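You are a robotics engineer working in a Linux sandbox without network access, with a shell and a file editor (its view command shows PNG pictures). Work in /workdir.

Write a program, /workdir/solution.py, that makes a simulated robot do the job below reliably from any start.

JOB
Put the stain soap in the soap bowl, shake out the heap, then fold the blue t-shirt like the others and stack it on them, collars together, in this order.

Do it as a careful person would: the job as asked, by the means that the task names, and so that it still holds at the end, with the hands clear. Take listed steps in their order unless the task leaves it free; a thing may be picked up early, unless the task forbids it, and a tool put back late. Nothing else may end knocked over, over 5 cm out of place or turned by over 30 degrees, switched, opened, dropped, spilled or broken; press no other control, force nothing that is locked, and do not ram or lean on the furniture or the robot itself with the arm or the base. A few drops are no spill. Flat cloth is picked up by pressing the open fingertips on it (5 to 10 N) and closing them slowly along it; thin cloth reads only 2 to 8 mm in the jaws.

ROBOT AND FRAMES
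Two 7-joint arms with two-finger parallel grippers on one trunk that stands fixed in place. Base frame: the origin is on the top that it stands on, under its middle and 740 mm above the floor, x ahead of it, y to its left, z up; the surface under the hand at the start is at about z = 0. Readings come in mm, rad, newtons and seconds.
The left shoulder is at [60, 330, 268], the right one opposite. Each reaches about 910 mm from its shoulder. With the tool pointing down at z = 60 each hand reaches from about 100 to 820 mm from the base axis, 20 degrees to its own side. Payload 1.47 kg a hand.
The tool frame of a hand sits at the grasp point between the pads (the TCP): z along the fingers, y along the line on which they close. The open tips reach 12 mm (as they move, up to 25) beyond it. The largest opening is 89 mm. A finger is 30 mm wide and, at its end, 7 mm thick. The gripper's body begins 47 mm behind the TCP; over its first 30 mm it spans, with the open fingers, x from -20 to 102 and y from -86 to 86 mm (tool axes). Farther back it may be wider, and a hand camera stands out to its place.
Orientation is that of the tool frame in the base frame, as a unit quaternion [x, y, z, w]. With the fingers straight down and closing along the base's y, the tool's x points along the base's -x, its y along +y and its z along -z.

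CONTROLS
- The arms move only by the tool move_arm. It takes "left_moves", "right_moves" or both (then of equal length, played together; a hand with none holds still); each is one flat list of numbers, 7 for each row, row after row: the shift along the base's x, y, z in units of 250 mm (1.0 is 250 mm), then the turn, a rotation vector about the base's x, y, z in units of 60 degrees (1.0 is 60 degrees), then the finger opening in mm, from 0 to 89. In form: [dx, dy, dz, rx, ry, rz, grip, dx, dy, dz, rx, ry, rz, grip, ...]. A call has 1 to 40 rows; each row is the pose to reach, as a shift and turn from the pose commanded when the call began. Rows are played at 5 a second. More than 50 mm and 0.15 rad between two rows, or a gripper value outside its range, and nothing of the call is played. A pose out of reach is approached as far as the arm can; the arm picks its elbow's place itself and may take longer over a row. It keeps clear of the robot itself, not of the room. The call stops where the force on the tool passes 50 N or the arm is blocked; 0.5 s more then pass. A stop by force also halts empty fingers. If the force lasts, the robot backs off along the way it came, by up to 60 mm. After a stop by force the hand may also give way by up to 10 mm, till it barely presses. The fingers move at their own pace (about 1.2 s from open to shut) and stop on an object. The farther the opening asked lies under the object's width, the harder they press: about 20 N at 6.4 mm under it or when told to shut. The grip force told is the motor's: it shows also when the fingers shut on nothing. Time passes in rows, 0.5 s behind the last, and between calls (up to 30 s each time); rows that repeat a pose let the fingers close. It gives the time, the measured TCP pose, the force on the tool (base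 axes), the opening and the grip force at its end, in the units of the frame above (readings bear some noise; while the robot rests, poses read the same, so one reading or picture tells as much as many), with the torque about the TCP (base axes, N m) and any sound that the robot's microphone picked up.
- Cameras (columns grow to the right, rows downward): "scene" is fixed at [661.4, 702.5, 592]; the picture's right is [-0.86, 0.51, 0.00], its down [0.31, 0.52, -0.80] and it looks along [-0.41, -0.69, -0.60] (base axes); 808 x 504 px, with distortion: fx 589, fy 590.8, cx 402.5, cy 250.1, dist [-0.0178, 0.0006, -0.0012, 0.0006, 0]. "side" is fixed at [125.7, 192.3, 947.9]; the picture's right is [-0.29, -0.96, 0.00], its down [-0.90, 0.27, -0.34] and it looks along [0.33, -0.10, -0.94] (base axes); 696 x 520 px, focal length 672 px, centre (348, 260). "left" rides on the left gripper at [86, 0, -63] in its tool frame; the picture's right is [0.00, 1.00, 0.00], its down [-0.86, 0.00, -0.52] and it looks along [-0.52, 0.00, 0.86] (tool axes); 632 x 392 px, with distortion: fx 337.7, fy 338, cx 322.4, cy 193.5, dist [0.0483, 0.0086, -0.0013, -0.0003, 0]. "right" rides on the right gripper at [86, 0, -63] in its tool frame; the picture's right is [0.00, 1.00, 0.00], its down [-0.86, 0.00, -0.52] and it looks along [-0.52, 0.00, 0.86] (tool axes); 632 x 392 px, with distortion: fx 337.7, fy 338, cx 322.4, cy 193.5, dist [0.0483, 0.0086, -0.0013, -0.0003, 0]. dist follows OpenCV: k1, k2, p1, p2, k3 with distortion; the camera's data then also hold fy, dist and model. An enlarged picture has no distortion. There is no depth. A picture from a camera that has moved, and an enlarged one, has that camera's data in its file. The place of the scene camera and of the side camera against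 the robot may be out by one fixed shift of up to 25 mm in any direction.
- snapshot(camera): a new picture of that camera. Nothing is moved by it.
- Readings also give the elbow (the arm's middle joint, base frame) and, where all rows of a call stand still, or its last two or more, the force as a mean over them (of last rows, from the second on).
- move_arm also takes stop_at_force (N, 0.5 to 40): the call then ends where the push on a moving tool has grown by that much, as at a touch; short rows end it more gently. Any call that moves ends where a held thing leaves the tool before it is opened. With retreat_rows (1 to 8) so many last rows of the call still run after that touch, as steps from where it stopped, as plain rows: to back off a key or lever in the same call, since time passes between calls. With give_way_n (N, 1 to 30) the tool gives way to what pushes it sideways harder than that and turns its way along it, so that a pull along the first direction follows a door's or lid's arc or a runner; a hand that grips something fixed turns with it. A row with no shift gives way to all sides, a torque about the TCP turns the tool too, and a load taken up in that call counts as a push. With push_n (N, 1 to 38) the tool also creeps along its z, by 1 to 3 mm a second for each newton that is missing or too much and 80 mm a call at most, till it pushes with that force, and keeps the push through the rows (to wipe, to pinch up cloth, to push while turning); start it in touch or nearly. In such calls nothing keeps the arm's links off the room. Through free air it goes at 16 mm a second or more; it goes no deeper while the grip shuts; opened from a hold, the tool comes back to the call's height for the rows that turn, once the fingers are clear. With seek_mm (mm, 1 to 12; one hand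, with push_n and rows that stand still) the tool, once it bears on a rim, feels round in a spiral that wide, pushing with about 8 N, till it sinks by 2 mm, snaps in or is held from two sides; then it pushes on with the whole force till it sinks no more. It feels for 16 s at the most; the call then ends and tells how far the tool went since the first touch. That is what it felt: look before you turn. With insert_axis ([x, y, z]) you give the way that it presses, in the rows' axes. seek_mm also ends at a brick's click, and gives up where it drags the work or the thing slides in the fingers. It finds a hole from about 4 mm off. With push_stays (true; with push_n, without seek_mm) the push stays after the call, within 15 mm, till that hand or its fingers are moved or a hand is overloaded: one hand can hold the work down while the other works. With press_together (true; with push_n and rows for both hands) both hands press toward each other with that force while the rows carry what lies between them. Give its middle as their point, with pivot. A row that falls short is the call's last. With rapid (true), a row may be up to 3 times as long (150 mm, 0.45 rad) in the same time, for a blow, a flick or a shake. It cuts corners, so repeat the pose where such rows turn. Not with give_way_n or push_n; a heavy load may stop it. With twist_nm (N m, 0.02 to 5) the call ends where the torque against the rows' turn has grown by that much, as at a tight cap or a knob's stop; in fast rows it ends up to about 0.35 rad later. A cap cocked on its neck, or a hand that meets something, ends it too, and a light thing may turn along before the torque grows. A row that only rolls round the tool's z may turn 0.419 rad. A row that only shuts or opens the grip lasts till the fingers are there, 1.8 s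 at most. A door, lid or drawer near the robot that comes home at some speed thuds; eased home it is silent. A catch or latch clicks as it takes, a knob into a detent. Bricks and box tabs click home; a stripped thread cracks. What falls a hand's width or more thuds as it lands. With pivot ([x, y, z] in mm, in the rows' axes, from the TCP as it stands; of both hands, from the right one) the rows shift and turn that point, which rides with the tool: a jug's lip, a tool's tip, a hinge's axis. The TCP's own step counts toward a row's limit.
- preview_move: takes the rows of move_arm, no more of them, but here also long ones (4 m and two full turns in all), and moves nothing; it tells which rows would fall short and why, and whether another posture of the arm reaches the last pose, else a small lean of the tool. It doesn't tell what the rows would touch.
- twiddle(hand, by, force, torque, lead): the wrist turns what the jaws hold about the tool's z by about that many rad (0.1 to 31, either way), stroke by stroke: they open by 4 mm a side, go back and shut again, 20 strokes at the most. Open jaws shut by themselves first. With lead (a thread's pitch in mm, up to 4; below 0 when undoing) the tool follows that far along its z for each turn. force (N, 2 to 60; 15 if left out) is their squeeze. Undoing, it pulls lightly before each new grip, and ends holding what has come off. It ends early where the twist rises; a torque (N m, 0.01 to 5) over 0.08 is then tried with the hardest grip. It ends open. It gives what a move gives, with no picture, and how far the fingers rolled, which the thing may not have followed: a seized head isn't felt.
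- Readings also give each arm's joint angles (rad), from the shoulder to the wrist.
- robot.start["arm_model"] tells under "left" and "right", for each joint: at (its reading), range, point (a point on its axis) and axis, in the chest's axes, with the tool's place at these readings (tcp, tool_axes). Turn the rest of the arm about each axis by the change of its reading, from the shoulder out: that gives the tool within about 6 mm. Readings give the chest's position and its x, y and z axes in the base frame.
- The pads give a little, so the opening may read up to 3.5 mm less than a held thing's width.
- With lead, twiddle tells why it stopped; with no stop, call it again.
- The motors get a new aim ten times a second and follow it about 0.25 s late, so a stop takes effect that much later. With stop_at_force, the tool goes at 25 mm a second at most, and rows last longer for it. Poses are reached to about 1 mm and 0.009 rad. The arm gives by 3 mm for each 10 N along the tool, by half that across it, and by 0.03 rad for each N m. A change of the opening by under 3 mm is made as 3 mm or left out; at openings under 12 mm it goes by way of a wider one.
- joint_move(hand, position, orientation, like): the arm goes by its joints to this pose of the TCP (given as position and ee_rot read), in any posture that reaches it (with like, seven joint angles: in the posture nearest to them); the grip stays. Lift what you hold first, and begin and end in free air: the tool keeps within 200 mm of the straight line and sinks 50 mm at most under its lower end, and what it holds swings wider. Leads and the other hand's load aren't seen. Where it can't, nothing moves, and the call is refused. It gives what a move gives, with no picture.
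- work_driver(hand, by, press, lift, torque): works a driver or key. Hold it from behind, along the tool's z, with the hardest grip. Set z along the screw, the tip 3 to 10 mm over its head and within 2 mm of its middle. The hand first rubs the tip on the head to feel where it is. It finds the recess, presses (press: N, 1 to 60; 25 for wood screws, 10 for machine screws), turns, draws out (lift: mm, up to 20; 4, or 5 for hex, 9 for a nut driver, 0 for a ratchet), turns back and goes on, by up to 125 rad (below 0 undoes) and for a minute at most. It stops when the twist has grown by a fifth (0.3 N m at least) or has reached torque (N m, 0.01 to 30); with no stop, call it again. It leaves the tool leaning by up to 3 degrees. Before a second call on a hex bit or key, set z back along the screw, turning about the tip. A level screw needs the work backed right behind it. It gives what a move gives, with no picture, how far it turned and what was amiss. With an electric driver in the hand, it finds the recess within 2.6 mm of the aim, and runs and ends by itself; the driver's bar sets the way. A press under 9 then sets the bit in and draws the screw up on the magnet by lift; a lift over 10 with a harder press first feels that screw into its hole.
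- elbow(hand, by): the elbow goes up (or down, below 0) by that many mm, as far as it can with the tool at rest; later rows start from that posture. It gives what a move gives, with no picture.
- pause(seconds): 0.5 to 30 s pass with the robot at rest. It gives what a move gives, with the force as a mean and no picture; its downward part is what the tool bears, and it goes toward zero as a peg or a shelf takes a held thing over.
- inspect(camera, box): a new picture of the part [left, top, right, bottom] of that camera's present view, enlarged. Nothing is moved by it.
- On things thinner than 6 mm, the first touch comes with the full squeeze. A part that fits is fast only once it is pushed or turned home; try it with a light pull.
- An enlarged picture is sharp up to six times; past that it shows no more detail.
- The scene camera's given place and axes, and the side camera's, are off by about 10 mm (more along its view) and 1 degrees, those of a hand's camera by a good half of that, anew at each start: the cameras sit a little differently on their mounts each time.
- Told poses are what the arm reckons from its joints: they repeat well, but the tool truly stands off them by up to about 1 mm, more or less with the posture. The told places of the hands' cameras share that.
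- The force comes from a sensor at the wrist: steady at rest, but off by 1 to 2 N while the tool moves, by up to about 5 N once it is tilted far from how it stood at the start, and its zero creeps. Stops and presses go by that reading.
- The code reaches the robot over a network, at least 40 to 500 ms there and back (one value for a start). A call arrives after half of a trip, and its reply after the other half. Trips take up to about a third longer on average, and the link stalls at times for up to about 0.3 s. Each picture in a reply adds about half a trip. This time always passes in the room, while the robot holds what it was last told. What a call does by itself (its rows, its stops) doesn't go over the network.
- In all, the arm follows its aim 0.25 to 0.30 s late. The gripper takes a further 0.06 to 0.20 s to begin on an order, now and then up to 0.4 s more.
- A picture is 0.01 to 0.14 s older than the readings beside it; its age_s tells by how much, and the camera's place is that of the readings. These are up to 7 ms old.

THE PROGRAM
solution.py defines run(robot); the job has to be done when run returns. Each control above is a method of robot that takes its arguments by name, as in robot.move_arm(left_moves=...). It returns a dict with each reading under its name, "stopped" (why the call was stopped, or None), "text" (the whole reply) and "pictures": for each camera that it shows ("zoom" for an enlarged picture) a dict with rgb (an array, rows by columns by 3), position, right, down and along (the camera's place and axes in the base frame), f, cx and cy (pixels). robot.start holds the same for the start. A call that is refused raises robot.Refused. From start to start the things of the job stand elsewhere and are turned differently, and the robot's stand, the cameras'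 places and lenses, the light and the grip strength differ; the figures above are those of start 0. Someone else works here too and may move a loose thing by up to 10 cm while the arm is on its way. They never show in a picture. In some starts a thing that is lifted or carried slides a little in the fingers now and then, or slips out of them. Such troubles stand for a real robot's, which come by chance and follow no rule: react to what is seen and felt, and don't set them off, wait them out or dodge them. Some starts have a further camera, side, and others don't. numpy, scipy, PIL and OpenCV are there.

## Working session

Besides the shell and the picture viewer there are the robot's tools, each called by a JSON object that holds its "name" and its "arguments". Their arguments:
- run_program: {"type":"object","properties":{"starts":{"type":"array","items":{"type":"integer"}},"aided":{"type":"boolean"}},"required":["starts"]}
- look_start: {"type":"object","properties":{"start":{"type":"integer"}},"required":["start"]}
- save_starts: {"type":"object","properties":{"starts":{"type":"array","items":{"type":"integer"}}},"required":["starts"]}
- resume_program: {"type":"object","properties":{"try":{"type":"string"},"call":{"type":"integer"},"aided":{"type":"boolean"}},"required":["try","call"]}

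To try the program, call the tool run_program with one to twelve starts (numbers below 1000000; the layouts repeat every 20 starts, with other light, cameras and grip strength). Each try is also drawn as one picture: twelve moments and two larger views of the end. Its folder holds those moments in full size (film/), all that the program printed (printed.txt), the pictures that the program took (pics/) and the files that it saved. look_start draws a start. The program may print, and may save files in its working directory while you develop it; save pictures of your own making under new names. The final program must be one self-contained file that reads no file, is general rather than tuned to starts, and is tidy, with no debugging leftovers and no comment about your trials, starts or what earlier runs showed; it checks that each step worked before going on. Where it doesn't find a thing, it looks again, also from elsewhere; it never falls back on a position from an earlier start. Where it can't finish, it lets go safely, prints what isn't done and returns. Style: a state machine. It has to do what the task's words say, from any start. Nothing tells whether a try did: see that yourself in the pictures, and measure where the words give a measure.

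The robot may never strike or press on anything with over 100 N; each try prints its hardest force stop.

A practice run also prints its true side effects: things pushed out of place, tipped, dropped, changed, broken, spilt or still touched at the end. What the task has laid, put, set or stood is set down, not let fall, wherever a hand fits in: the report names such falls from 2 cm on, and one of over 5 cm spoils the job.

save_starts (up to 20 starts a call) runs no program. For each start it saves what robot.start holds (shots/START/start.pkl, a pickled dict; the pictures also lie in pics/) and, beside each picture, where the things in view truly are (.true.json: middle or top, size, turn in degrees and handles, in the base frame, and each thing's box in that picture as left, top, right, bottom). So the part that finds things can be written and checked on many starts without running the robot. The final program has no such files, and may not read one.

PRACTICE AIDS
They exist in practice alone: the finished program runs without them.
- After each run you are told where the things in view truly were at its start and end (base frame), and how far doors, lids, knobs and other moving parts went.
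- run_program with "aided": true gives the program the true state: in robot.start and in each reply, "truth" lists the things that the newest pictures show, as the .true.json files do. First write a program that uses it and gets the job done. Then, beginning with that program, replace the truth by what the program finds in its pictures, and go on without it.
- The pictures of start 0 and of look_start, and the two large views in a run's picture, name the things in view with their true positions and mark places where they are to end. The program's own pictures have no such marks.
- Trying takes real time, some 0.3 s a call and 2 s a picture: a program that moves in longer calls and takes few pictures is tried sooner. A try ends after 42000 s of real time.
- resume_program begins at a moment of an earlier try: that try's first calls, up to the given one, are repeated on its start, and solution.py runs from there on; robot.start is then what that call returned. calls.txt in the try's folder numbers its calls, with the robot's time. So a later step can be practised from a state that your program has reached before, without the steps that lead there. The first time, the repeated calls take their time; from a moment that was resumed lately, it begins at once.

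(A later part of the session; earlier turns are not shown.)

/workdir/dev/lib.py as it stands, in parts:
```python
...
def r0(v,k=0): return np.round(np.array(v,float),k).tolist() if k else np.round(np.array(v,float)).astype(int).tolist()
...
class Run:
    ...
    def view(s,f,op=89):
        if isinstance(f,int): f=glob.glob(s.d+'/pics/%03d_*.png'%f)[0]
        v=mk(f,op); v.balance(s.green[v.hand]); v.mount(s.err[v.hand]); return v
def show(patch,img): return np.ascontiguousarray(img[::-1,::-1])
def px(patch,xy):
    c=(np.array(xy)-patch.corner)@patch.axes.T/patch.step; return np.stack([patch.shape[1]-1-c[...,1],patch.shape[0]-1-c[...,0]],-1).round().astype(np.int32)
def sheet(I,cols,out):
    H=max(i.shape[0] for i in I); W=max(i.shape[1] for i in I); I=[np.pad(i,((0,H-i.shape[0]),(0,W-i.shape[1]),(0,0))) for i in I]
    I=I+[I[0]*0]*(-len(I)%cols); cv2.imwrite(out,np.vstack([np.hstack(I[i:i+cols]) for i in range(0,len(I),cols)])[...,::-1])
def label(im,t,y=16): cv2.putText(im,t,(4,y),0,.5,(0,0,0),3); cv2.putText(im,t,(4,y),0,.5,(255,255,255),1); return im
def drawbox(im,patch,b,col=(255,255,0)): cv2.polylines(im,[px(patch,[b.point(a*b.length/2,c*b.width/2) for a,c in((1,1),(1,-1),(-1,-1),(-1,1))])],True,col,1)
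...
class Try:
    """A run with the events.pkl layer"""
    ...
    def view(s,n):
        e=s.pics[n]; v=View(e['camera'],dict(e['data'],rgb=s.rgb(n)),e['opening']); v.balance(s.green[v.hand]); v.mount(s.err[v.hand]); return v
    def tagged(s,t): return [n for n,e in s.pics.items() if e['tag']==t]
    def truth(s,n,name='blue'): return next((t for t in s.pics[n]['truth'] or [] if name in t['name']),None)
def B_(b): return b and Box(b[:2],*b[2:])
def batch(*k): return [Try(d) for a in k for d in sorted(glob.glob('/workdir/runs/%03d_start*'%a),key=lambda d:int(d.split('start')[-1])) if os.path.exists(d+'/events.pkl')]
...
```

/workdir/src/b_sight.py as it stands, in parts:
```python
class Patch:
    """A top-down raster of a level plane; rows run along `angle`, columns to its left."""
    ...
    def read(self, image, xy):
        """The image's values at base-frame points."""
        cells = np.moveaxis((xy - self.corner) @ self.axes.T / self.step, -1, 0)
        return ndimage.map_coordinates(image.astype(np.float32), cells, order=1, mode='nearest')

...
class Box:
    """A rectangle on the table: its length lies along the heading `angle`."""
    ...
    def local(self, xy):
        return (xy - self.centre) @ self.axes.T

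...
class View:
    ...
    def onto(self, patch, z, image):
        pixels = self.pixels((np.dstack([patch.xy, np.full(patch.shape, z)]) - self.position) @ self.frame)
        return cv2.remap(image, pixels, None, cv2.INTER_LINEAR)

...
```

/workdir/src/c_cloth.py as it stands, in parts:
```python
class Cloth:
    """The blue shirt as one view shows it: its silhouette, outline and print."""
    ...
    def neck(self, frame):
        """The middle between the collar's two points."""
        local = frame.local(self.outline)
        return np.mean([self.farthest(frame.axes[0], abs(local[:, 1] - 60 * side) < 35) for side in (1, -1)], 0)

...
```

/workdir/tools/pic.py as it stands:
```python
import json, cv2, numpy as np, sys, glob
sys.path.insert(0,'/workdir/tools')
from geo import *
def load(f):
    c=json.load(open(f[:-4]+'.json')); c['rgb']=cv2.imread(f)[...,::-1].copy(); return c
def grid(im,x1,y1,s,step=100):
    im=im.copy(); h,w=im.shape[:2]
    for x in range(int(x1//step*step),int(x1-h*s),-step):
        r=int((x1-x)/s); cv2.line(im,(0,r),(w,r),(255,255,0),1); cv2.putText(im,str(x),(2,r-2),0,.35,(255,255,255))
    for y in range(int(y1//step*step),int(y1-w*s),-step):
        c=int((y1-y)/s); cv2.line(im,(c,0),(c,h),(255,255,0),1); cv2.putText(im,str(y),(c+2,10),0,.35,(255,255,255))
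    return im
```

View /workdir/runs/018_start303/film.png

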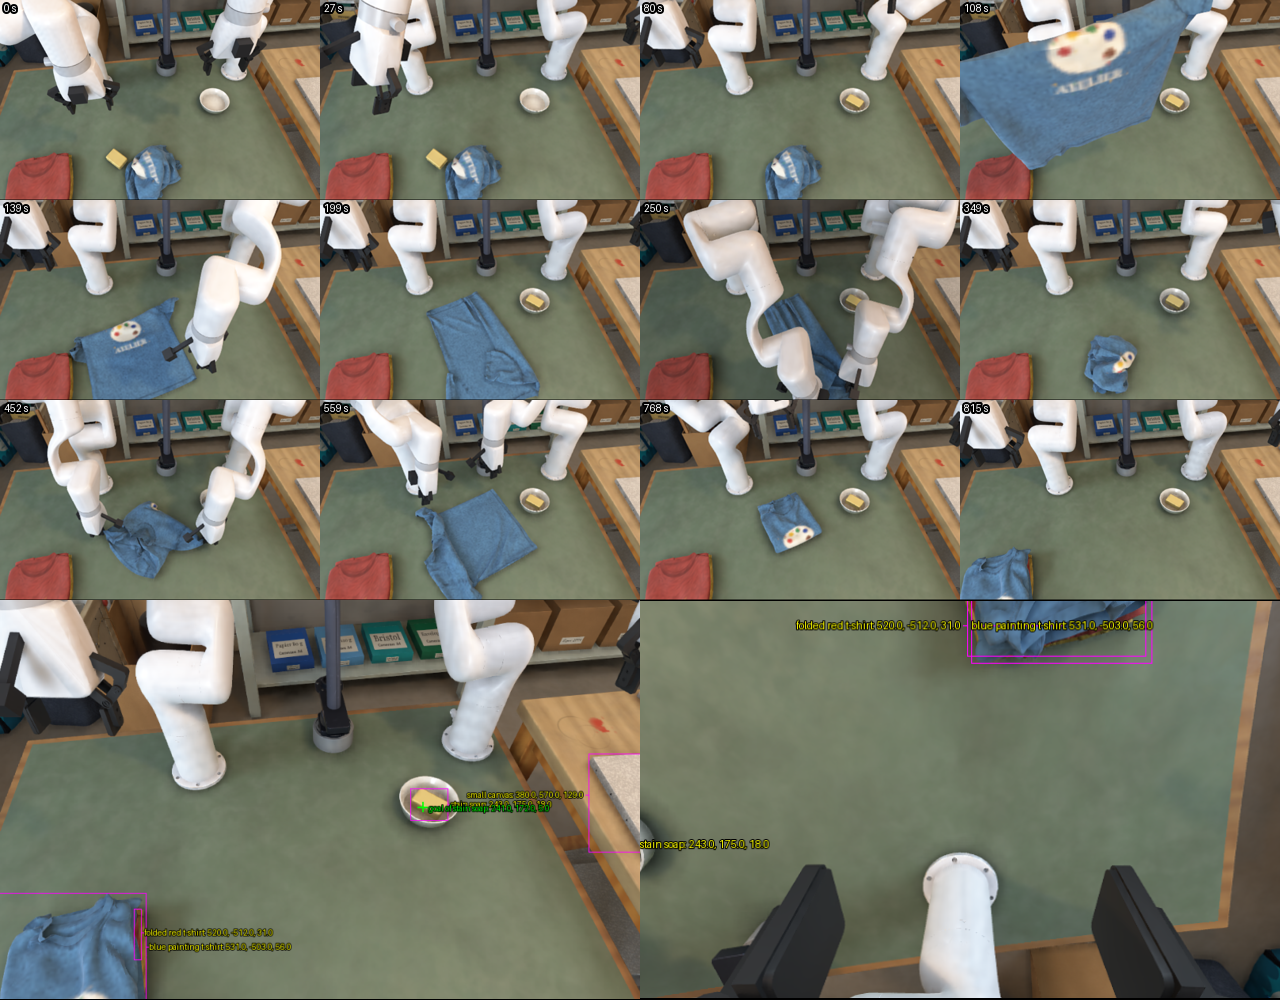

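```bash
cd /workdir && for f in runs/01[78]_start*/log.txt; do n=${f#*start}; awk -v n=${n%/*} '/^STATE/{s=$2} s=="fold_half"&&/take cost/{t=$0} s=="fold_half"&&/push_n/{split($0,a,"|"); print n, t; print "      ", a[1]}' $f; done | sed "s/, \[\], ''//g; s/move_arm.*push_n': 7}//" | paste - - | cut -c1-260
```

```text
102 take cost 11.1 {'left': ([332, 153, 4], 45, 20, '->', [333, -262, 28]), 'right': ([479, 140, 0], -45, 0, '->', [480, -249, 27])}	         170  L [333, 148, 31] 3.7 [2.8, -1.6, 7.4] R [479, 142, 28] 3.7 [-1.7, -1.0, 6.7]   
104 take cost 16.7 {'left': ([599, 137, 0], 140, 0, '->', [192, 100, 24]), 'right': ([611, 4, 3], -130, 15, '->', [203, -33, 27])}	         113  L [600, 134, 29] 4.8 [-1.1, -2.4, 6.4] R [611, 7, 30] 6.4 [-1.0, 2.1, 7.9]   
104 take cost 26.5 {'left': ([601, 166, 3], 146, 15, '->', [205, 91, 24]), 'right': ([626, 51, 4], 56, 20, '->', [224, -25, 31])}	         236  L [601, 164, 31] 4.0 [-1.3, -2.5, 7.3] R [626, 54, 31] 3.6 [-1.1, 2.3, 7.6]   
106 take cost 14.7 {'left': ([602, 63, 0], 135, 0, '->', [194, 66, 24]), 'right': ([595, -77, 3], -135, 15, '->', [200, -74, 27])}	         112  L [603, 60, 28] 4.8 [-0.2, -1.7, 7.1] R [595, -74, 30] 5.3 [-0.5, 2.7, 6.8]   
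109 take cost 24.5 {'left': ([594, 51, 3], 144, 15, '->', [190, -13, 27]), 'right': ([610, -79, 4], 54, 20, '->', [215, -142, 28])}	         126  L [594, 49, 32] 3.6 [-1.0, -1.7, 7.7] R [610, -79, 32] 4.4 [-1.9, 1.2, 7.4]   
111 take cost 13.3 {'left': ([576, 73, 0], 137, 0, '->', [165, 60, 24]), 'right': ([573, -75, 0], -133, 0, '->', [177, -87, 24])}	         113  L [577, 70, 28] 3.6 [-0.8, -2.1, 6.1] R [574, -72, 29] 4.3 [-0.9, 1.8, 6.7]   
112 take cost 14.6 {'left': ([411, 167, 4], 34, 20, '->', [333, -227, 28]), 'right': ([545, 138, 3], -56, 15, '->', [467, -251, 27])}	         129  L [412, 164, 31] 4.8 [2.3, -0.5, 8.0] R [546, 139, 31] 3.9 [-1.8, -1.0, 7.1]   
113 take cost 11.3 {'left': ([611, 3, 3], 130, 15, '->', [216, 38, 27]), 'right': ([600, -140, 0], -140, 0, '->', [202, -105, 24])}	         113  L [610, 2, 31] 5.2 [-1.9, -1.4, 7.1] R [601, -137, 28] 4.5 [-0.6, 1.4, 6.8]   
114 take cost 17.1 {'left': ([597, 22, 3], 134, 15, '->', [183, 28, 27]), 'right': ([587, -119, 0], -136, 0, '->', [188, -113, 24])}	         112  L [596, 21, 31] 4.2 [-0.8, -1.7, 6.9] R [589, -117, 29] 4.6 [-0.7, 1.1, 7.9]   
117 take cost 19.7 {'left': ([607, 97, 0], 135, 0, '->', [181, 97, 24]), 'right': ([593, -31, 3], -135, 15, '->', [195, -31, 27])}	         127  L [608, 94, 29] 3.6 [-0.8, -2.1, 8.0] R [592, -29, 31] 3.1 [-0.8, 1.7, 7.6]   
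122 take cost 13.4 {'right': ([330, 216, 4], 40, 20, '->', [297, -179, 28]), 'left': ([474, 201, 3], -50, 15, '->', [442, -188, 27])}	         147  L [477, 198, 30] 4.1 [-2.2, -0.4, 7.4] R [330, 216, 32] 4.9 [0.3, -1.4, 8.6]   
132 take cost 18.5 {'left': ([333, 214, 4], 46, 20, '->', [343, -199, 28]), 'right': ([460, 212, 3], -44, 15, '->', [470, -191, 27])}	         131  L [335, 209, 31] 3.9 [2.0, -1.3, 7.8] R [461, 212, 31] 4.5 [-2.1, -0.8, 7.8]   
299 take cost 15.6 {'left': ([614, 107, 0], 133, 0, '->', [206, 119, 24]), 'right': ([606, -37, 3], -137, 15, '->', [205, -25, 27])}	         114  L [616, 103, 28] 4.4 [-1.9, -2.2, 7.5] R [606, -35, 31] 4.8 [-2.0, 0.8, 7.7]   
300 take cost 13.7 {'left': ([614, 168, 0], 144, 0, '->', [187, 100, 24]), 'right': ([619, 33, 3], -126, 15, '->', [225, -30, 27])}	         127  L [615, 165, 29] 4.4 [-0.4, -2.9, 7.1] R [619, 36, 30] 4.4 [-1.3, 1.3, 7.4]   
300 take cost 19.3 {'left': ([604, 189, 3], 147, 15, '->', [205, 103, 24]), 'right': ([635, 64, 4], 57, 20, '->', [229, -24, 31])}	         247  L [604, 188, 31] 5.3 [-0.1, -1.5, 8.0] R [634, 66, 31] 3.5 [-2.2, 0.4, 7.9]   
301 take cost 12.0 {'left': ([530, 274, 0], 162, 0, '->', [163, 86, 24]), 'right': ([590, 143, 3], -108, 15, '->', [234, -39, 27])}	         112  L [532, 271, 29] 3.9 [-0.4, -3.7, 8.3] R [588, 146, 31] 4.5 [-1.9, 1.1, 7.5]   
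302 take cost 18.2 {'left': ([335, 170, 4], 46, 20, '->', [341, -247, 28]), 'right': ([460, 167, 3], -44, 15, '->', [466, -240, 27])}	         131  L [335, 166, 31] 4.0 [0.3, 0.3, 7.5] R [462, 168, 31] 3.2 [-1.2, -1.0, 6.7]   
302 take cost 12.1 {'left': ([343, 147, 4], 44, 20, '->', [333, -253, 28]), 'right': ([489, 144, 3], -46, 15, '->', [479, -258, 27])}	         288  L [343, 142, 31] 4.0 [1.7, -0.8, 7.5] R [490, 144, 31] 3.2 [-2.4, -0.9, 7.3]   
303 take cost 23.1 {'left': ([589, 60, 4], -26, 20, '->', [199, -72, 28]), 'right': ([627, -68, 3], -116, 15, '->', [246, -197, 27])}	         113  L [587, 58, 31] 3.5 [-0.1, -1.9, 7.2] R [627, -66, 30] 4.0 [-3.0, 1.0, 7.7]   
303 take cost 25.8 {'left': ([595, 48, 4], -26, 20, '->', [197, -90, 31]), 'right': ([626, -74, 3], -116, 15, '->', [248, -205, 27])}	         308  L [595, 46, 31] 3.2 [-1.5, -0.4, 8.6] R [626, -73, 30] 4.0 [-2.6, 0.9, 7.1]   
305 take cost 31.5 {'left': ([602, 40, 3], 143, 15, '->', [183, -20, 27]), 'right': ([609, -81, 4], 53, 20, '->', [210, -138, 28])}	         113  L [602, 38, 31] 4.3 [-1.2, -1.9, 7.3] R [609, -81, 32] 4.1 [-0.9, 0.0, 7.0]   
307 take cost 17.5 {'left': ([577, 68, 0], 136, 0, '->', [165, 57, 27]), 'right': ([576, -70, 3], -134, 15, '->', [173, -80, 24])}	         113  L [578, 64, 29] 4.3 [-1.2, -1.9, 7.1] R [575, -68, 30] 5.3 [-2.1, 2.2, 7.0]   
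308 take cost 12.0 {'left': ([612, -40, 3], 124, 15, '->', [211, 36, 27]), 'right': ([584, -179, 0], -146, 0, '->', [187, -104, 24])}	         113  L [611, -42, 32] 4.0 [-2.3, -2.6, 7.6] R [585, -177, 30] 5.1 [-0.6, 1.3, 7.1]   
310 take cost 13.5 {'left': ([610, 134, 0], 144, 0, '->', [200, 72, 24]), 'right': ([622, -2, 3], -126, 15, '->', [229, -62, 27])}	         112  L [611, 131, 28] 5.6 [-1.8, -2.6, 7.1] R [622, 1, 30] 4.1 [-3.3, 1.1, 8.2]   
312 take cost 23.2 {'right': ([378, 231, 4], 42, 20, '->', [356, -186, 28]), 'left': ([501, 212, 3], -48, 15, '->', [480, -180, 27])}	         132  L [503, 209, 30] 4.4 [-2.9, 0.1, 8.3] R [380, 230, 32] 3.7 [2.5, -1.2, 7.3]   
315 take cost 16.6 {'left': ([575, 110, 0], -27, 0, '->', [203, -9, 31]), 'right': ([627, -20, 3], -117, 15, '->', [235, -144, 27])}	         115  L [577, 106, 28] 4.8 [-0.5, -2.5, 6.9] R [628, -18, 31] 4.4 [-1.5, 1.7, 7.1]   
316 take cost 13.4 {'left': ([570, 215, 0], 152, 0, '->', [180, 93, 24]), 'right': ([610, 83, 3], -118, 15, '->', [223, -38, 27])}	         112  L [572, 213, 28] 5.5 [-1.0, -2.0, 6.3] R [608, 86, 31] 4.8 [-2.3, 1.7, 7.6]   
318 take cost 27.8 {'left': ([550, 223, 0], 155, 0, '->', [149, 74, 24]), 'right': ([582, 103, 3], -115, 15, '->', [204, -38, 27])}	         114  L [552, 221, 28] 5.5 [-1.0, -2.2, 7.2] R [582, 105, 30] 4.0 [-1.7, 0.2, 7.7]   
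```

```bash
cd /workdir && cat > /tmp/tr.py <<'E'
exec(open('/workdir/dev/lib.py').read())
first=True
for T in batch(15,17):
    ms=[e for e in T.E if e['kind']=='measure' and e['state']=='check_stack']
    for m in ms:
        n=[l for l in T.looks if l['n']<=m['n']][-1]['n']; t=T.truth(n)
        red=[T.truth(k,'red') for k in T.pics if T.truth(k,'red')][-1]
        if first: print(t); print(red); first=False
        P=Box(red['centre'][:2],m['pile'][2],0,0); s=B_(m['shape']); pile=B_(m['pile'])
        ex={k:r0(P.local(np.array(t[k])[...,:2])) for k in ('corners','neck','centre') if k in t}
        print(T.name,'mine',r0([s.length,s.width]),r0(pile.local(s.centre)),r0(s.angle-pile.angle),'| true',t.get('size'),t['top_z'],t['lies_open'],ex)
E
python /tmp/tr.py
```

```text
{'name': 'blue painting t-shirt', 'centre': [497.0, -268.0, 56.0], 'corners': [[574.0, -387.0, 68.0], [618.0, -189.0, 55.0], [396.0, -150.0, 49.0], [350.0, -350.0, 38.0]], 'top_z': 86.0, 'own_corners': [[360.0, -292.0, 53.0], [394.0, -211.0, 55.0], [536.0, -239.0, 53.0], [520.0, -370.0, 51.0]], 'lies_open': 0.29, 'neck': [383.0, -232.0, 46.0]}
{'name': 'folded red t-shirt', 'centre': [483.0, -268.0, 31.0], 'size': [215.0, 244.0, 21.0], 'yaw': 79.0, 'tilt': 0, 'foot_top_z': [21.0, 41.0]}
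80 mine [231, 227] [8, 2] -1 | true None 86.0 0.29 {'corners': [[112, -99], [117, 104], [-108, 99], [-115, -106]], 'neck': [-105, 16], 'centre': [14, 3]}
81 mine [230, 245] [-2, -4] -8 | true None 87.0 0.3 {'corners': [[84, -133], [115, 90], [-78, 113], [-131, -97]], 'neck': [-119, 10], 'centre': [3, -7]}
83 mine [231, 229] [-4, 9] 0 | true None 83.0 0.28 {'corners': [[-133, -91], [97, -96], [106, 117], [-102, 106]], 'neck': [-112, 19], 'centre': [3, 11]}
85 mine [232, 222] [-14, -5] 0 | true None 84.0 0.28 {'corners': [[-141, -90], [88, -105], [98, 100], [-117, 98]], 'neck': [-123, 4], 'centre': [-6, -2]}
87 mine [230, 239] [4, -3] -4 | true None 85.0 0.29 {'corners': [[-111, -88], [106, -105], [118, 102], [-94, 110]], 'neck': [-107, 13], 'centre': [13, 4]}
88 mine [228, 229] [-21, -4] 2 | true None 93.0 0.28 {'corners': [[78, -97], [89, 104], [-137, 99], [-139, -96]], 'neck': [-132, 2], 'centre': [-16, -1]}
90 mine [225, 216] [-23, 0] -2 | true None 80.0 0.27 {'corners': [[-147, -100], [80, -100], [81, 99], [-136, 91]], 'neck': [-134, 4], 'centre': [-21, -1]}
95 mine [228, 223] [5, 9] 1 | true None 95.0 0.27 {'corners': [[-111, -98], [112, -93], [99, 111], [-98, 87]], 'neck': [-101, 5], 'centre': [16, 8]}
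96 mine [232, 228] [0, -3] -3 | true None 75.0 0.3 {'corners': [[102, -113], [117, 101], [-116, 108], [-125, -98]], 'neck': [-112, 14], 'centre': [5, 2]}
98 mine [230, 224] [-19, -6] -1 | true None 87.0 0.28 {'corners': [[-139, -84], [83, -109], [87, 102], [-134, 95]], 'neck': [-131, 10], 'centre': [-13, -5]}
102 mine [228, 211] [11, 1] 2 | true None 82.0 0.26 {'corners': [[-117, -93], [119, -91], [113, 112], [-101, 101]], 'neck': [-93, 24], 'centre': [16, 7]}
104 mine [233, 194] [10, 2] 1 | true None 83.0 0.26 {'corners': [[123, -87], [115, 103], [-98, 105], [-103, -95]], 'neck': [-87, -10], 'centre': [18, 3]}
106 mine [222, 213] [10, 2] 2 | true None 90.0 0.25 {'corners': [[112, -90], [113, 99], [-96, 99], [-93, -100]], 'neck': [-99, 10], 'centre': [14, 2]}
109 mine [233, 215] [2, 5] 2 | true None 81.0 0.27 {'corners': [[110, -81], [108, 108], [-117, 86], [-116, -96]], 'neck': [-100, 9], 'centre': [11, 10]}
111 mine [231, 218] [5, 3] 2 | true None 87.0 0.27 {'corners': [[-108, -86], [118, -91], [112, 112], [-100, 95]], 'neck': [-99, 13], 'centre': [16, 6]}
112 mine [227, 225] [7, -4] -2 | true None 98.0 0.27 {'corners': [[-111, -76], [107, -96], [120, 97], [-85, 106]], 'neck': [-104, 16], 'centre': [11, 2]}
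113 mine [230, 227] [1, 6] 3 | true None 83.0 0.27 {'corners': [[106, -86], [96, 122], [-119, 86], [-107, -98]], 'neck': [-103, 13], 'centre': [9, 11]}
114 mine [231, 219] [5, 1] 0 | true None 84.0 0.27 {'corners': [[110, -92], [113, 97], [-104, 99], [-113, -79]], 'neck': [-106, 10], 'centre': [11, 4]}
117 mine [234, 222] [3, 3] -3 | true None 87.0 0.28 {'corners': [[97, -105], [118, 92], [-113, 91], [-118, -100]], 'neck': [-104, 27], 'centre': [11, 3]}
122 mine [226, 211] [-4, -5] 1 | true None 81.0 0.26 {'corners': [[104, -96], [100, 94], [-88, 106], [-111, -102]], 'neck': [-96, 22], 'centre': [2, -4]}
299 mine [227, 220] [8, 1] 0 | true None 83.0 0.28 {'corners': [[108, -103], [111, 102], [-88, 112], [-105, -104]], 'neck': [-97, 25], 'centre': [14, 1]}
```

```bash
cd /workdir && cat > /tmp/red.py <<'E'
exec(open('/workdir/dev/lib.py').read())
I=[]
for a in ('109','111','299'):
    T=Try(a); n=[k for k,e in T.pics.items() if e['state']=='check_packet'][0]; red=T.truth(n,'red') or [T.truth(k,'red') for k in T.pics if T.truth(k,'red')][0]
    P=Box(red['centre'][:2],red['yaw']-90,244,215)
    for k,z in ((n,35),(T.tagged('end')[-1],55)):
        v=T.view(k); q=Patch(P.centre,(150,140),.6,P.angle); im=show(q,v.onto(q,z,v.rgb)); drawbox(im,q,P,(255,255,0))
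        t=T.truth(k)
        if z>40 and t:
            for c in t['corners']: cv2.circle(im,tuple(px(q,np.array(c[:2])).tolist()),4,(255,0,0),-1)
            cv2.circle(im,tuple(px(q,np.array(t['neck'][:2])).tolist()),4,(0,255,0),-1)
        I.append(label(im,a))
sheet(I[::2]+I[1::2],3,'/workdir/view/a.png')
E
python /tmp/red.py
```

```text
(no output)
```

View /workdir/view/a.png

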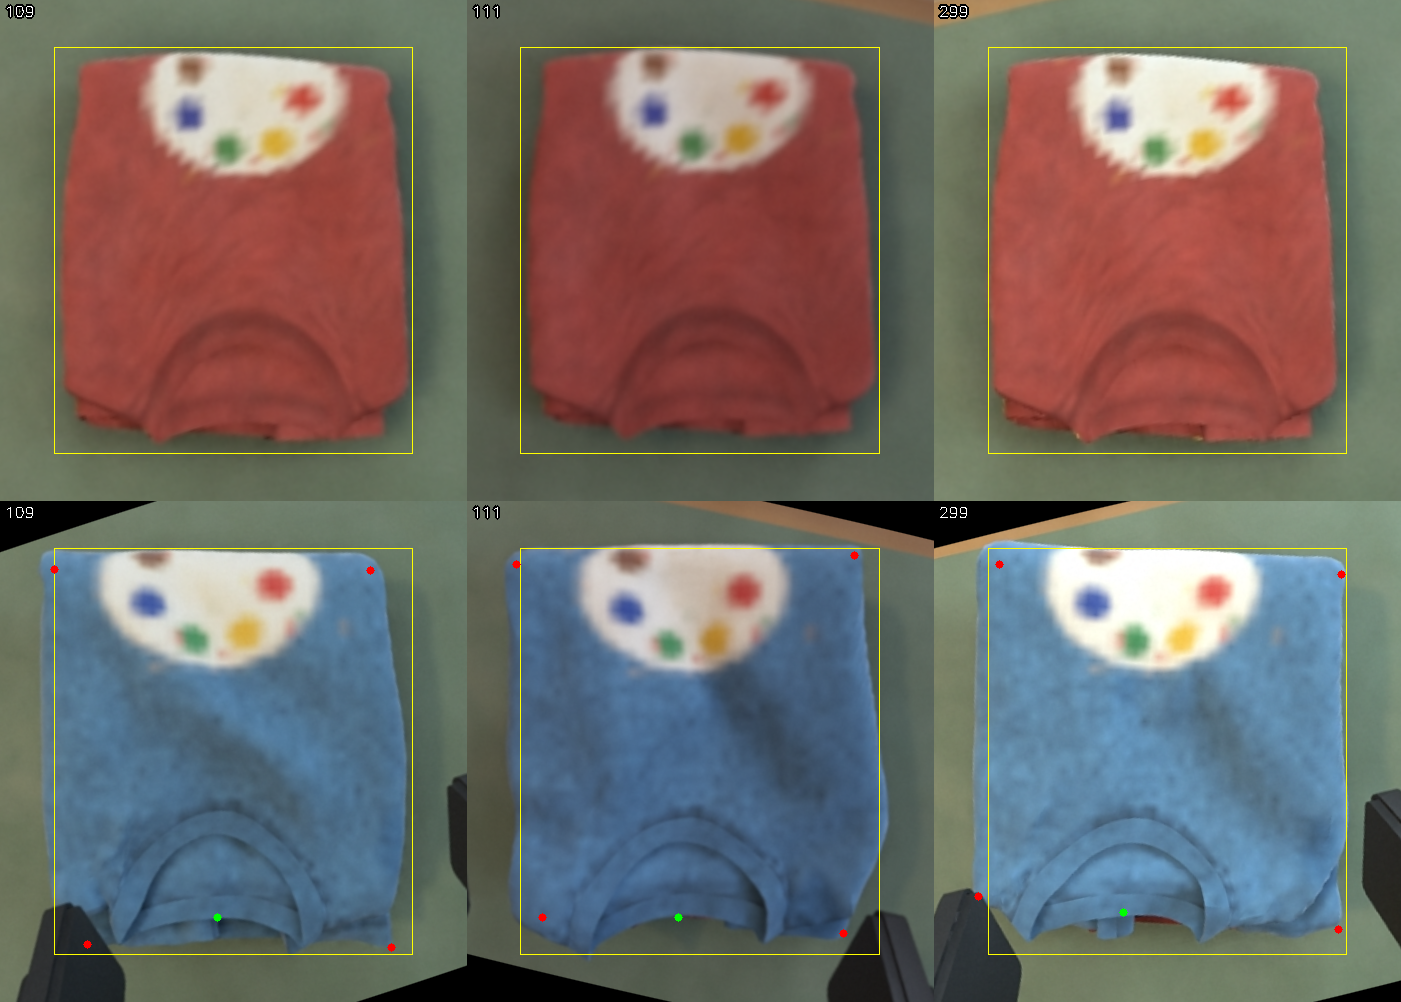

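```bash
cd /workdir && cat > dev/necks.py <<'E'
exec(open('/workdir/dev/lib.py').read())
D=[]
for T in batch(*map(int,sys.argv[1:])):
    M=[e for e in T.E if e['kind']=='measure']
    for i in range(len(M)-2):
        if [m['state'] for m in M[i:i+3]]!=['check_sides','check_packet','check_stack']: continue
        N=[[l for l in T.looks if l['n']<=m['n']][-1] for m in M[i:i+3]]; t=[T.truth(l['n']) for l in N]
        if not all(t): continue
        S,P,K=[B_(m['shape']) for m in M[i:i+3]]; pile=B_(M[i+2]['pile']); nk=[np.array(x['neck'][:2]) for x in t]
        c=Cloth(T.view(N[0]['n']),T.table,6); own=[np.array(x['own_corners'])[:2,:2].mean(0) for x in t]
        h=[k for k in T.takes if k['state']=='fold_half' and k['n']>=N[0]['n']][0]; pin=np.mean([S.local(p[1][0][:2])[1] for p in h['paths'].values()])
        red=[T.truth(k,'red') for k in T.pics if T.truth(k,'red')][-1]; RP=Box(red['centre'][:2],pile.angle,0,0)
        cs=[np.array(x['corners'])[:,:2].mean(0) for x in t]
        d=[S.local(nk[0])[1],S.local(c.neck(S))[1],pin,S.local(nk[1])[1],P.local(nk[1])[1],K.local(nk[2])[1],RP.local(nk[2])[1],S.local(cs[0])[1],P.local(cs[1])[1],K.local(cs[2])[1],*RP.local(pile.centre),*RP.local(K.centre)]; D.append(d)
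        print('%4s'%T.name,'strip true %4d seen %4d pinch mid %4d | after half: in strip %4d in packet %4d | stack: own %4d red %4d | corner mids %4d %4d %4d | pile seen %3d %3d | stack at %3d %3d'%tuple(d))
print(np.round(np.mean(D,0),1),np.round(np.std(D,0),1))
E
python dev/necks.py 15 17
```

```text
  80 strip true    7 seen    7 pinch mid    5 | after half: in strip   13 in packet   11 | stack: own   10 red   16 | corner mids   -3   -2   -4 | pile seen  -1   1 | stack at   6   3
  81 strip true    4 seen    5 pinch mid   -1 | after half: in strip    3 in packet    3 | stack: own   -6 red    9 | corner mids   -1    0   -5 | pile seen   0   3 | stack at  -2   0
  83 strip true    3 seen    1 pinch mid    5 | after half: in strip    3 in packet    2 | stack: own    9 red   18 | corner mids    4   -5   -1 | pile seen   0   0 | stack at  -4   9
  85 strip true    7 seen    8 pinch mid    3 | after half: in strip   10 in packet    4 | stack: own    6 red    3 | corner mids    1   -4    3 | pile seen   0   1 | stack at -14  -3
  87 strip true   -2 seen   -5 pinch mid  -19 | after half: in strip    3 in packet   15 | stack: own    8 red   12 | corner mids    4    7    8 | pile seen   0   0 | stack at   4  -3
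  88 strip true    1 seen    1 pinch mid    0 | after half: in strip    3 in packet    2 | stack: own    6 red    2 | corner mids    2    0    4 | pile seen   0   2 | stack at -21  -1
  90 strip true   -3 seen   -5 pinch mid   -5 | after half: in strip    0 in packet   -3 | stack: own    0 red    3 | corner mids   -2   -3   -3 | pile seen  -2   0 | stack at -25   0
  95 strip true   -4 seen   -4 pinch mid    2 | after half: in strip   -2 in packet   -3 | stack: own   -4 red    4 | corner mids    2   -4   -9 | pile seen   0   2 | stack at   5  11
  96 strip true    7 seen    7 pinch mid   -1 | after half: in strip    7 in packet   11 | stack: own    7 red   14 | corner mids   -1    0   -1 | pile seen   0   3 | stack at  -1   0
  98 strip true    0 seen    1 pinch mid   -3 | after half: in strip    3 in packet    4 | stack: own   12 red    9 | corner mids   -2   -1    5 | pile seen   1   1 | stack at -16  -4
 102 strip true   10 seen   12 pinch mid    1 | after half: in strip   18 in packet   16 | stack: own   24 red   23 | corner mids    0   -4    5 | pile seen   0   1 | stack at  11   2
 104 strip true   -4 seen   -5 pinch mid    4 | after half: in strip   -6 in packet  -13 | stack: own  -11 red   -9 | corner mids    5    1    2 | pile seen  -1   2 | stack at   8   3
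 106 strip true   10 seen   11 pinch mid    2 | after half: in strip   12 in packet   10 | stack: own    9 red    9 | corner mids   -6   -4   -3 | pile seen  -1   2 | stack at   8   5
 109 strip true    6 seen    4 pinch mid    0 | after half: in strip    6 in packet    4 | stack: own    7 red    8 | corner mids    1   -4    0 | pile seen   0   0 | stack at   1   4
 111 strip true    1 seen    3 pinch mid   -1 | after half: in strip    0 in packet    3 | stack: own   12 red   13 | corner mids    0    3    2 | pile seen   2   1 | stack at   8   4
 112 strip true    7 seen   -5 pinch mid   -3 | after half: in strip    3 in packet   10 | stack: own   15 red   15 | corner mids    2    3   10 | pile seen  -1   1 | stack at   5  -2
 113 strip true    9 seen   10 pinch mid    7 | after half: in strip    2 in packet    3 | stack: own   10 red   13 | corner mids    5   -3   -1 | pile seen  -1   1 | stack at   0   7
 114 strip true    5 seen    5 pinch mid   -1 | after half: in strip    7 in packet    9 | stack: own    6 red   10 | corner mids    0   -2    3 | pile seen  -1   2 | stack at   4   3
 117 strip true   12 seen   13 pinch mid    0 | after half: in strip   17 in packet   21 | stack: own   15 red   27 | corner mids   -1   -5  -11 | pile seen  -1   3 | stack at   1   5
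 122 strip true   21 seen   20 pinch mid    9 | after half: in strip   23 in packet   20 | stack: own   27 red   21 | corner mids    1    0    5 | pile seen   0   0 | stack at  -4  -5
 299 strip true    7 seen    5 pinch mid    5 | after half: in strip   13 in packet   19 | stack: own   20 red   24 | corner mids    0   -5   -2 | pile seen   0   3 | stack at   7   4
[ 5.3  4.5  0.6  6.9  7.4  9.  12.1  0.6 -1.6  0.3 -0.5  1.8 -0.8  2.3] [ 6.3  6.9  5.8  7.3  8.4  9.1  8.4  3.   3.6  5.4  1.2  1.1 10.1  4.5]
```

```bash
cd /workdir && ls && wc -l src/*.py && cat tools/build.sh && cat src/v018.py && cat src/dev_log.py
```

```text
__pycache__
dev
pics
runs
shots
solution.py
src
src_011
src_013
src_015
src_017
start0
tools
view
   371 src/a_motion.py
   295 src/b_sight.py
   112 src/c_cloth.py
   214 src/d_hands.py
    80 src/dev_log.py
    22 src/dev_resume.py
   187 src/e4.py
    11 src/e5.py
   436 src/e_job.py
     5 src/v009.py
    15 src/v011.py
     7 src/v015.py
     9 src/v016.py
     7 src/v018.py
    13 src/vdry.py
     7 src/x1.py
     8 src/x2.py
    21 src/x3.py
  1820 total
#!/bin/sh
# build.sh [variant]: joins the sources; with a variant, the development layer too
cd /workdir/src; cat a_motion.py b_sight.py c_cloth.py d_hands.py e_job.py > ../solution.py
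[ -n "$1" ] && cat dev_log.py $1.py >> ../solution.py
wc -l ../solution.py
def vary(J, R):
    global CAP
    CAP = 10000
    def last(r):
        R.tag = 'end'; J.eyes.above(J.pile.centre, 330); R.tag = ''
    hook(J, 'check_stack', after=last)
    hook(J.rig, 'jump', lambda hand, pose, posture: log('  clearance %s %.0f' % (hand, J.rig.clearance(hand, posture, {h: J.rig.joints(h) for h in HANDS}))) if J.rig.clearance(hand, posture, {h: J.rig.joints(h) for h in HANDS}) < 40 else None)


# ---- development only
import os, time, traceback, json, pickle
START = int(os.getcwd().split('start')[-1].split('_')[0]) if '_start' in os.getcwd() else int(os.environ.get('START', 0))
LOG = open('log.txt', 'a') if '_start' in os.getcwd() else None
T0 = time.time(); EV = []; CAP = 6000
def log(*a): print(*a, file=LOG, flush=True)
def r0(v): return np.round(np.array(v, float)).astype(int).tolist()
def event(kind, **kw):
    EV.append(dict(kind=kind, **kw))
    if LOG: pickle.dump(EV, open('events.pkl', 'wb'))
def box(b): return b and [round(float(v), 1) for v in (*b.centre, b.angle, b.length, b.width)]
class Spy:
    def __init__(s, robot):
        s.r = robot; s.start = s.last = robot.start; s.Refused = robot.Refused; s.n = 0; s.truth = {}; s.note(robot.start); s.state = s.tag = ''
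    def note(s, L):
        for t in L.get('truth') or []: s.truth[t['name']] = t
    def __getattr__(s, name):
        def call(**kw):
            t = time.time(); s.n += 1
            try: L = getattr(s.r, name)(**kw)
            except s.Refused as e: log(' ', s.n, name, 'REFUSED', e); raise
            if name == 'preview_move':
                log('  preview', L['text'][:300].replace('\n', ' ')); return L
            s.note(L); head = '  %d %s t %.1f real %.0f' % (s.n, name, L.get('time_s', 0), time.time() - t)
            if name in ('snapshot', 'inspect'):
                b = [x for x in L.get('truth') or [] if 'blue' in x['name']]; cam = kw['camera']; p = L['pictures'][cam]
                if LOG:
                    cv2.imwrite('v%03d.png' % s.n, np.ascontiguousarray(p['rgb'][..., ::-1]))
                    log(head, cam, s.tag, {k: (b[0].get(k) if k in ('lies_open', 'top_z') else r0(b[0].get(k, 0))) for k in ('own_corners', 'neck', 'lies_open', 'top_z')} if b else '')
                event('pic', n=s.n, camera=cam, state=s.state, tag=s.tag, opening=s.last.get(cam + '_opening'), data={k: v for k, v in p.items() if k != 'rgb'}, truth=L.get('truth'))
            else:
                s.last = L; hs = [h for h in HANDS if h + '_moves' in kw or kw.get('hand') == h] or HANDS
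                n = len(kw.get(hs[0] + '_moves', [])) // 7
                odd = [l for l in L['text'].split('\n') if any(w in l for w in ('reach', 'meet', 'short', 'sound', 'thud'))]
                if LOG: log(head, n or '', {k: v for k, v in kw.items() if k in ('push_n', 'stop_at_force', 'rapid')} or '', *['%s %s %s %s' % (h[0].upper(), r0(L[h + '_position']), L[h + '_opening'], L[h + '_force']) for h in hs], L['stopped'] or '', odd or '', '| q', *[np.round(L[h + '_joint angles'], 1).tolist() for h in hs])
            return L
        return call
    def thing(s, name): return [t for k, t in s.truth.items() if name in k][0]
    def extra(s, tag, *cameras):
        s.tag = tag
        for c in cameras: s.snapshot(camera=c)
        s.tag = ''
def hook(obj, name, before=None, after=None):
    f = getattr(obj, name)
    def g(*a, **k):
        if before: before(*a, **k)
        r = f(*a, **k)
        if after: after(r, *a, **k)
        return r
    g.__name__ = name; setattr(obj, name, g)
STATES = 'survey put_soap check_soap size_up shake_out turn_round fetch lay_flat fold_side check_sides fold_half check_packet stack check_stack'.split()
def instrument(J, R):
    def enter(name):
        def f():
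            R.state = name; log('STATE', name, 'n', R.n, 't', R.last.get('time_s'), 'real %.0f' % (time.time() - T0), time.strftime('%H:%M:%S'))
            if time.time() - T0 > CAP and name in ('shake_out', 'fetch', 'turn_round'): raise TimeoutError
        return f
    for name in STATES: hook(J, name, enter(name))
    def surveyed(r):
        e = J.eyes; event('calib', green=e.green, errors=e.errors, table=box(e.table), bowl=J.bowl, pile=box(J.pile), soap=box(J.soap))
        log('found bowl', J.bowl, 'soap', box(J.soap), 'pile', box(J.pile), 'table', box(e.table))
    hook(J, 'survey', after=surveyed)
    hook(J, 'choose_spots', after=lambda r: (log('spot', box(J.spot), box(J.rough_spot)), event('spot', box=box(J.spot), rough=box(J.rough_spot))))
    hook(J, 'look', after=lambda c, *a, **k: event('look', n=R.n, state=R.state, frame=box(J.frame), z=a[0] if a else 4))
    hook(J, 'let_go', lambda: log('let_go'))
    def taking(plan, *a):
        log('take cost %.1f' % plan.cost, {h: (r0(o.path[1][0]), r0(heading(o.path[1][1].apply([1, 0, 0]))), r0(np.degrees(np.arccos(min(1, -o.path[1][1].apply([0, 0, 1])[2])))), '->', r0(o.path[-3][0]), r0(getattr(o, 'x', [])), getattr(o, 'skew', '')) for h, o in plan.options.items()})
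        event('take', n=R.n, state=R.state, paths={h: [(p[0], p[1].as_quat()) for p in o.path] for h, o in plan.options.items()}, styles=[vars(o.style).copy() for o in plan.options.values()], cost=plan.cost, pile=box(J.pile), shape=box(J.shape))
    hook(J.rig, 'begin', after=taking)
    hook(J, 'excess', after=lambda r, *a: (log('MEASURE', R.state, box(J.shape), 'out %.0f' % J.shape.outside(J.cloth.outline).max(), 'excess %.0f' % r, 'pile', box(J.pile), 'rel', r0(J.pile.local(J.shape.centre))), event('measure', n=R.n, state=R.state, shape=box(J.shape), pile=box(J.pile), excess=r)))
    hook(J.hands, 'release', lambda plan, ends: event('release', n=R.n, ends={h: [(p[0], p[1].as_quat()) for p in path] for h, path in ends.items()}))
def run(robot):
    R = Spy(robot); J = Job(R); instrument(J, R); vary(J, R)
    try: J.run()
    except TimeoutError: log('CAP'); print('cap')
    except Exception: log(traceback.format_exc()); print('crash')
    log('END', R.last.get('time_s'), 'real %.0f' % (time.time() - T0))
```

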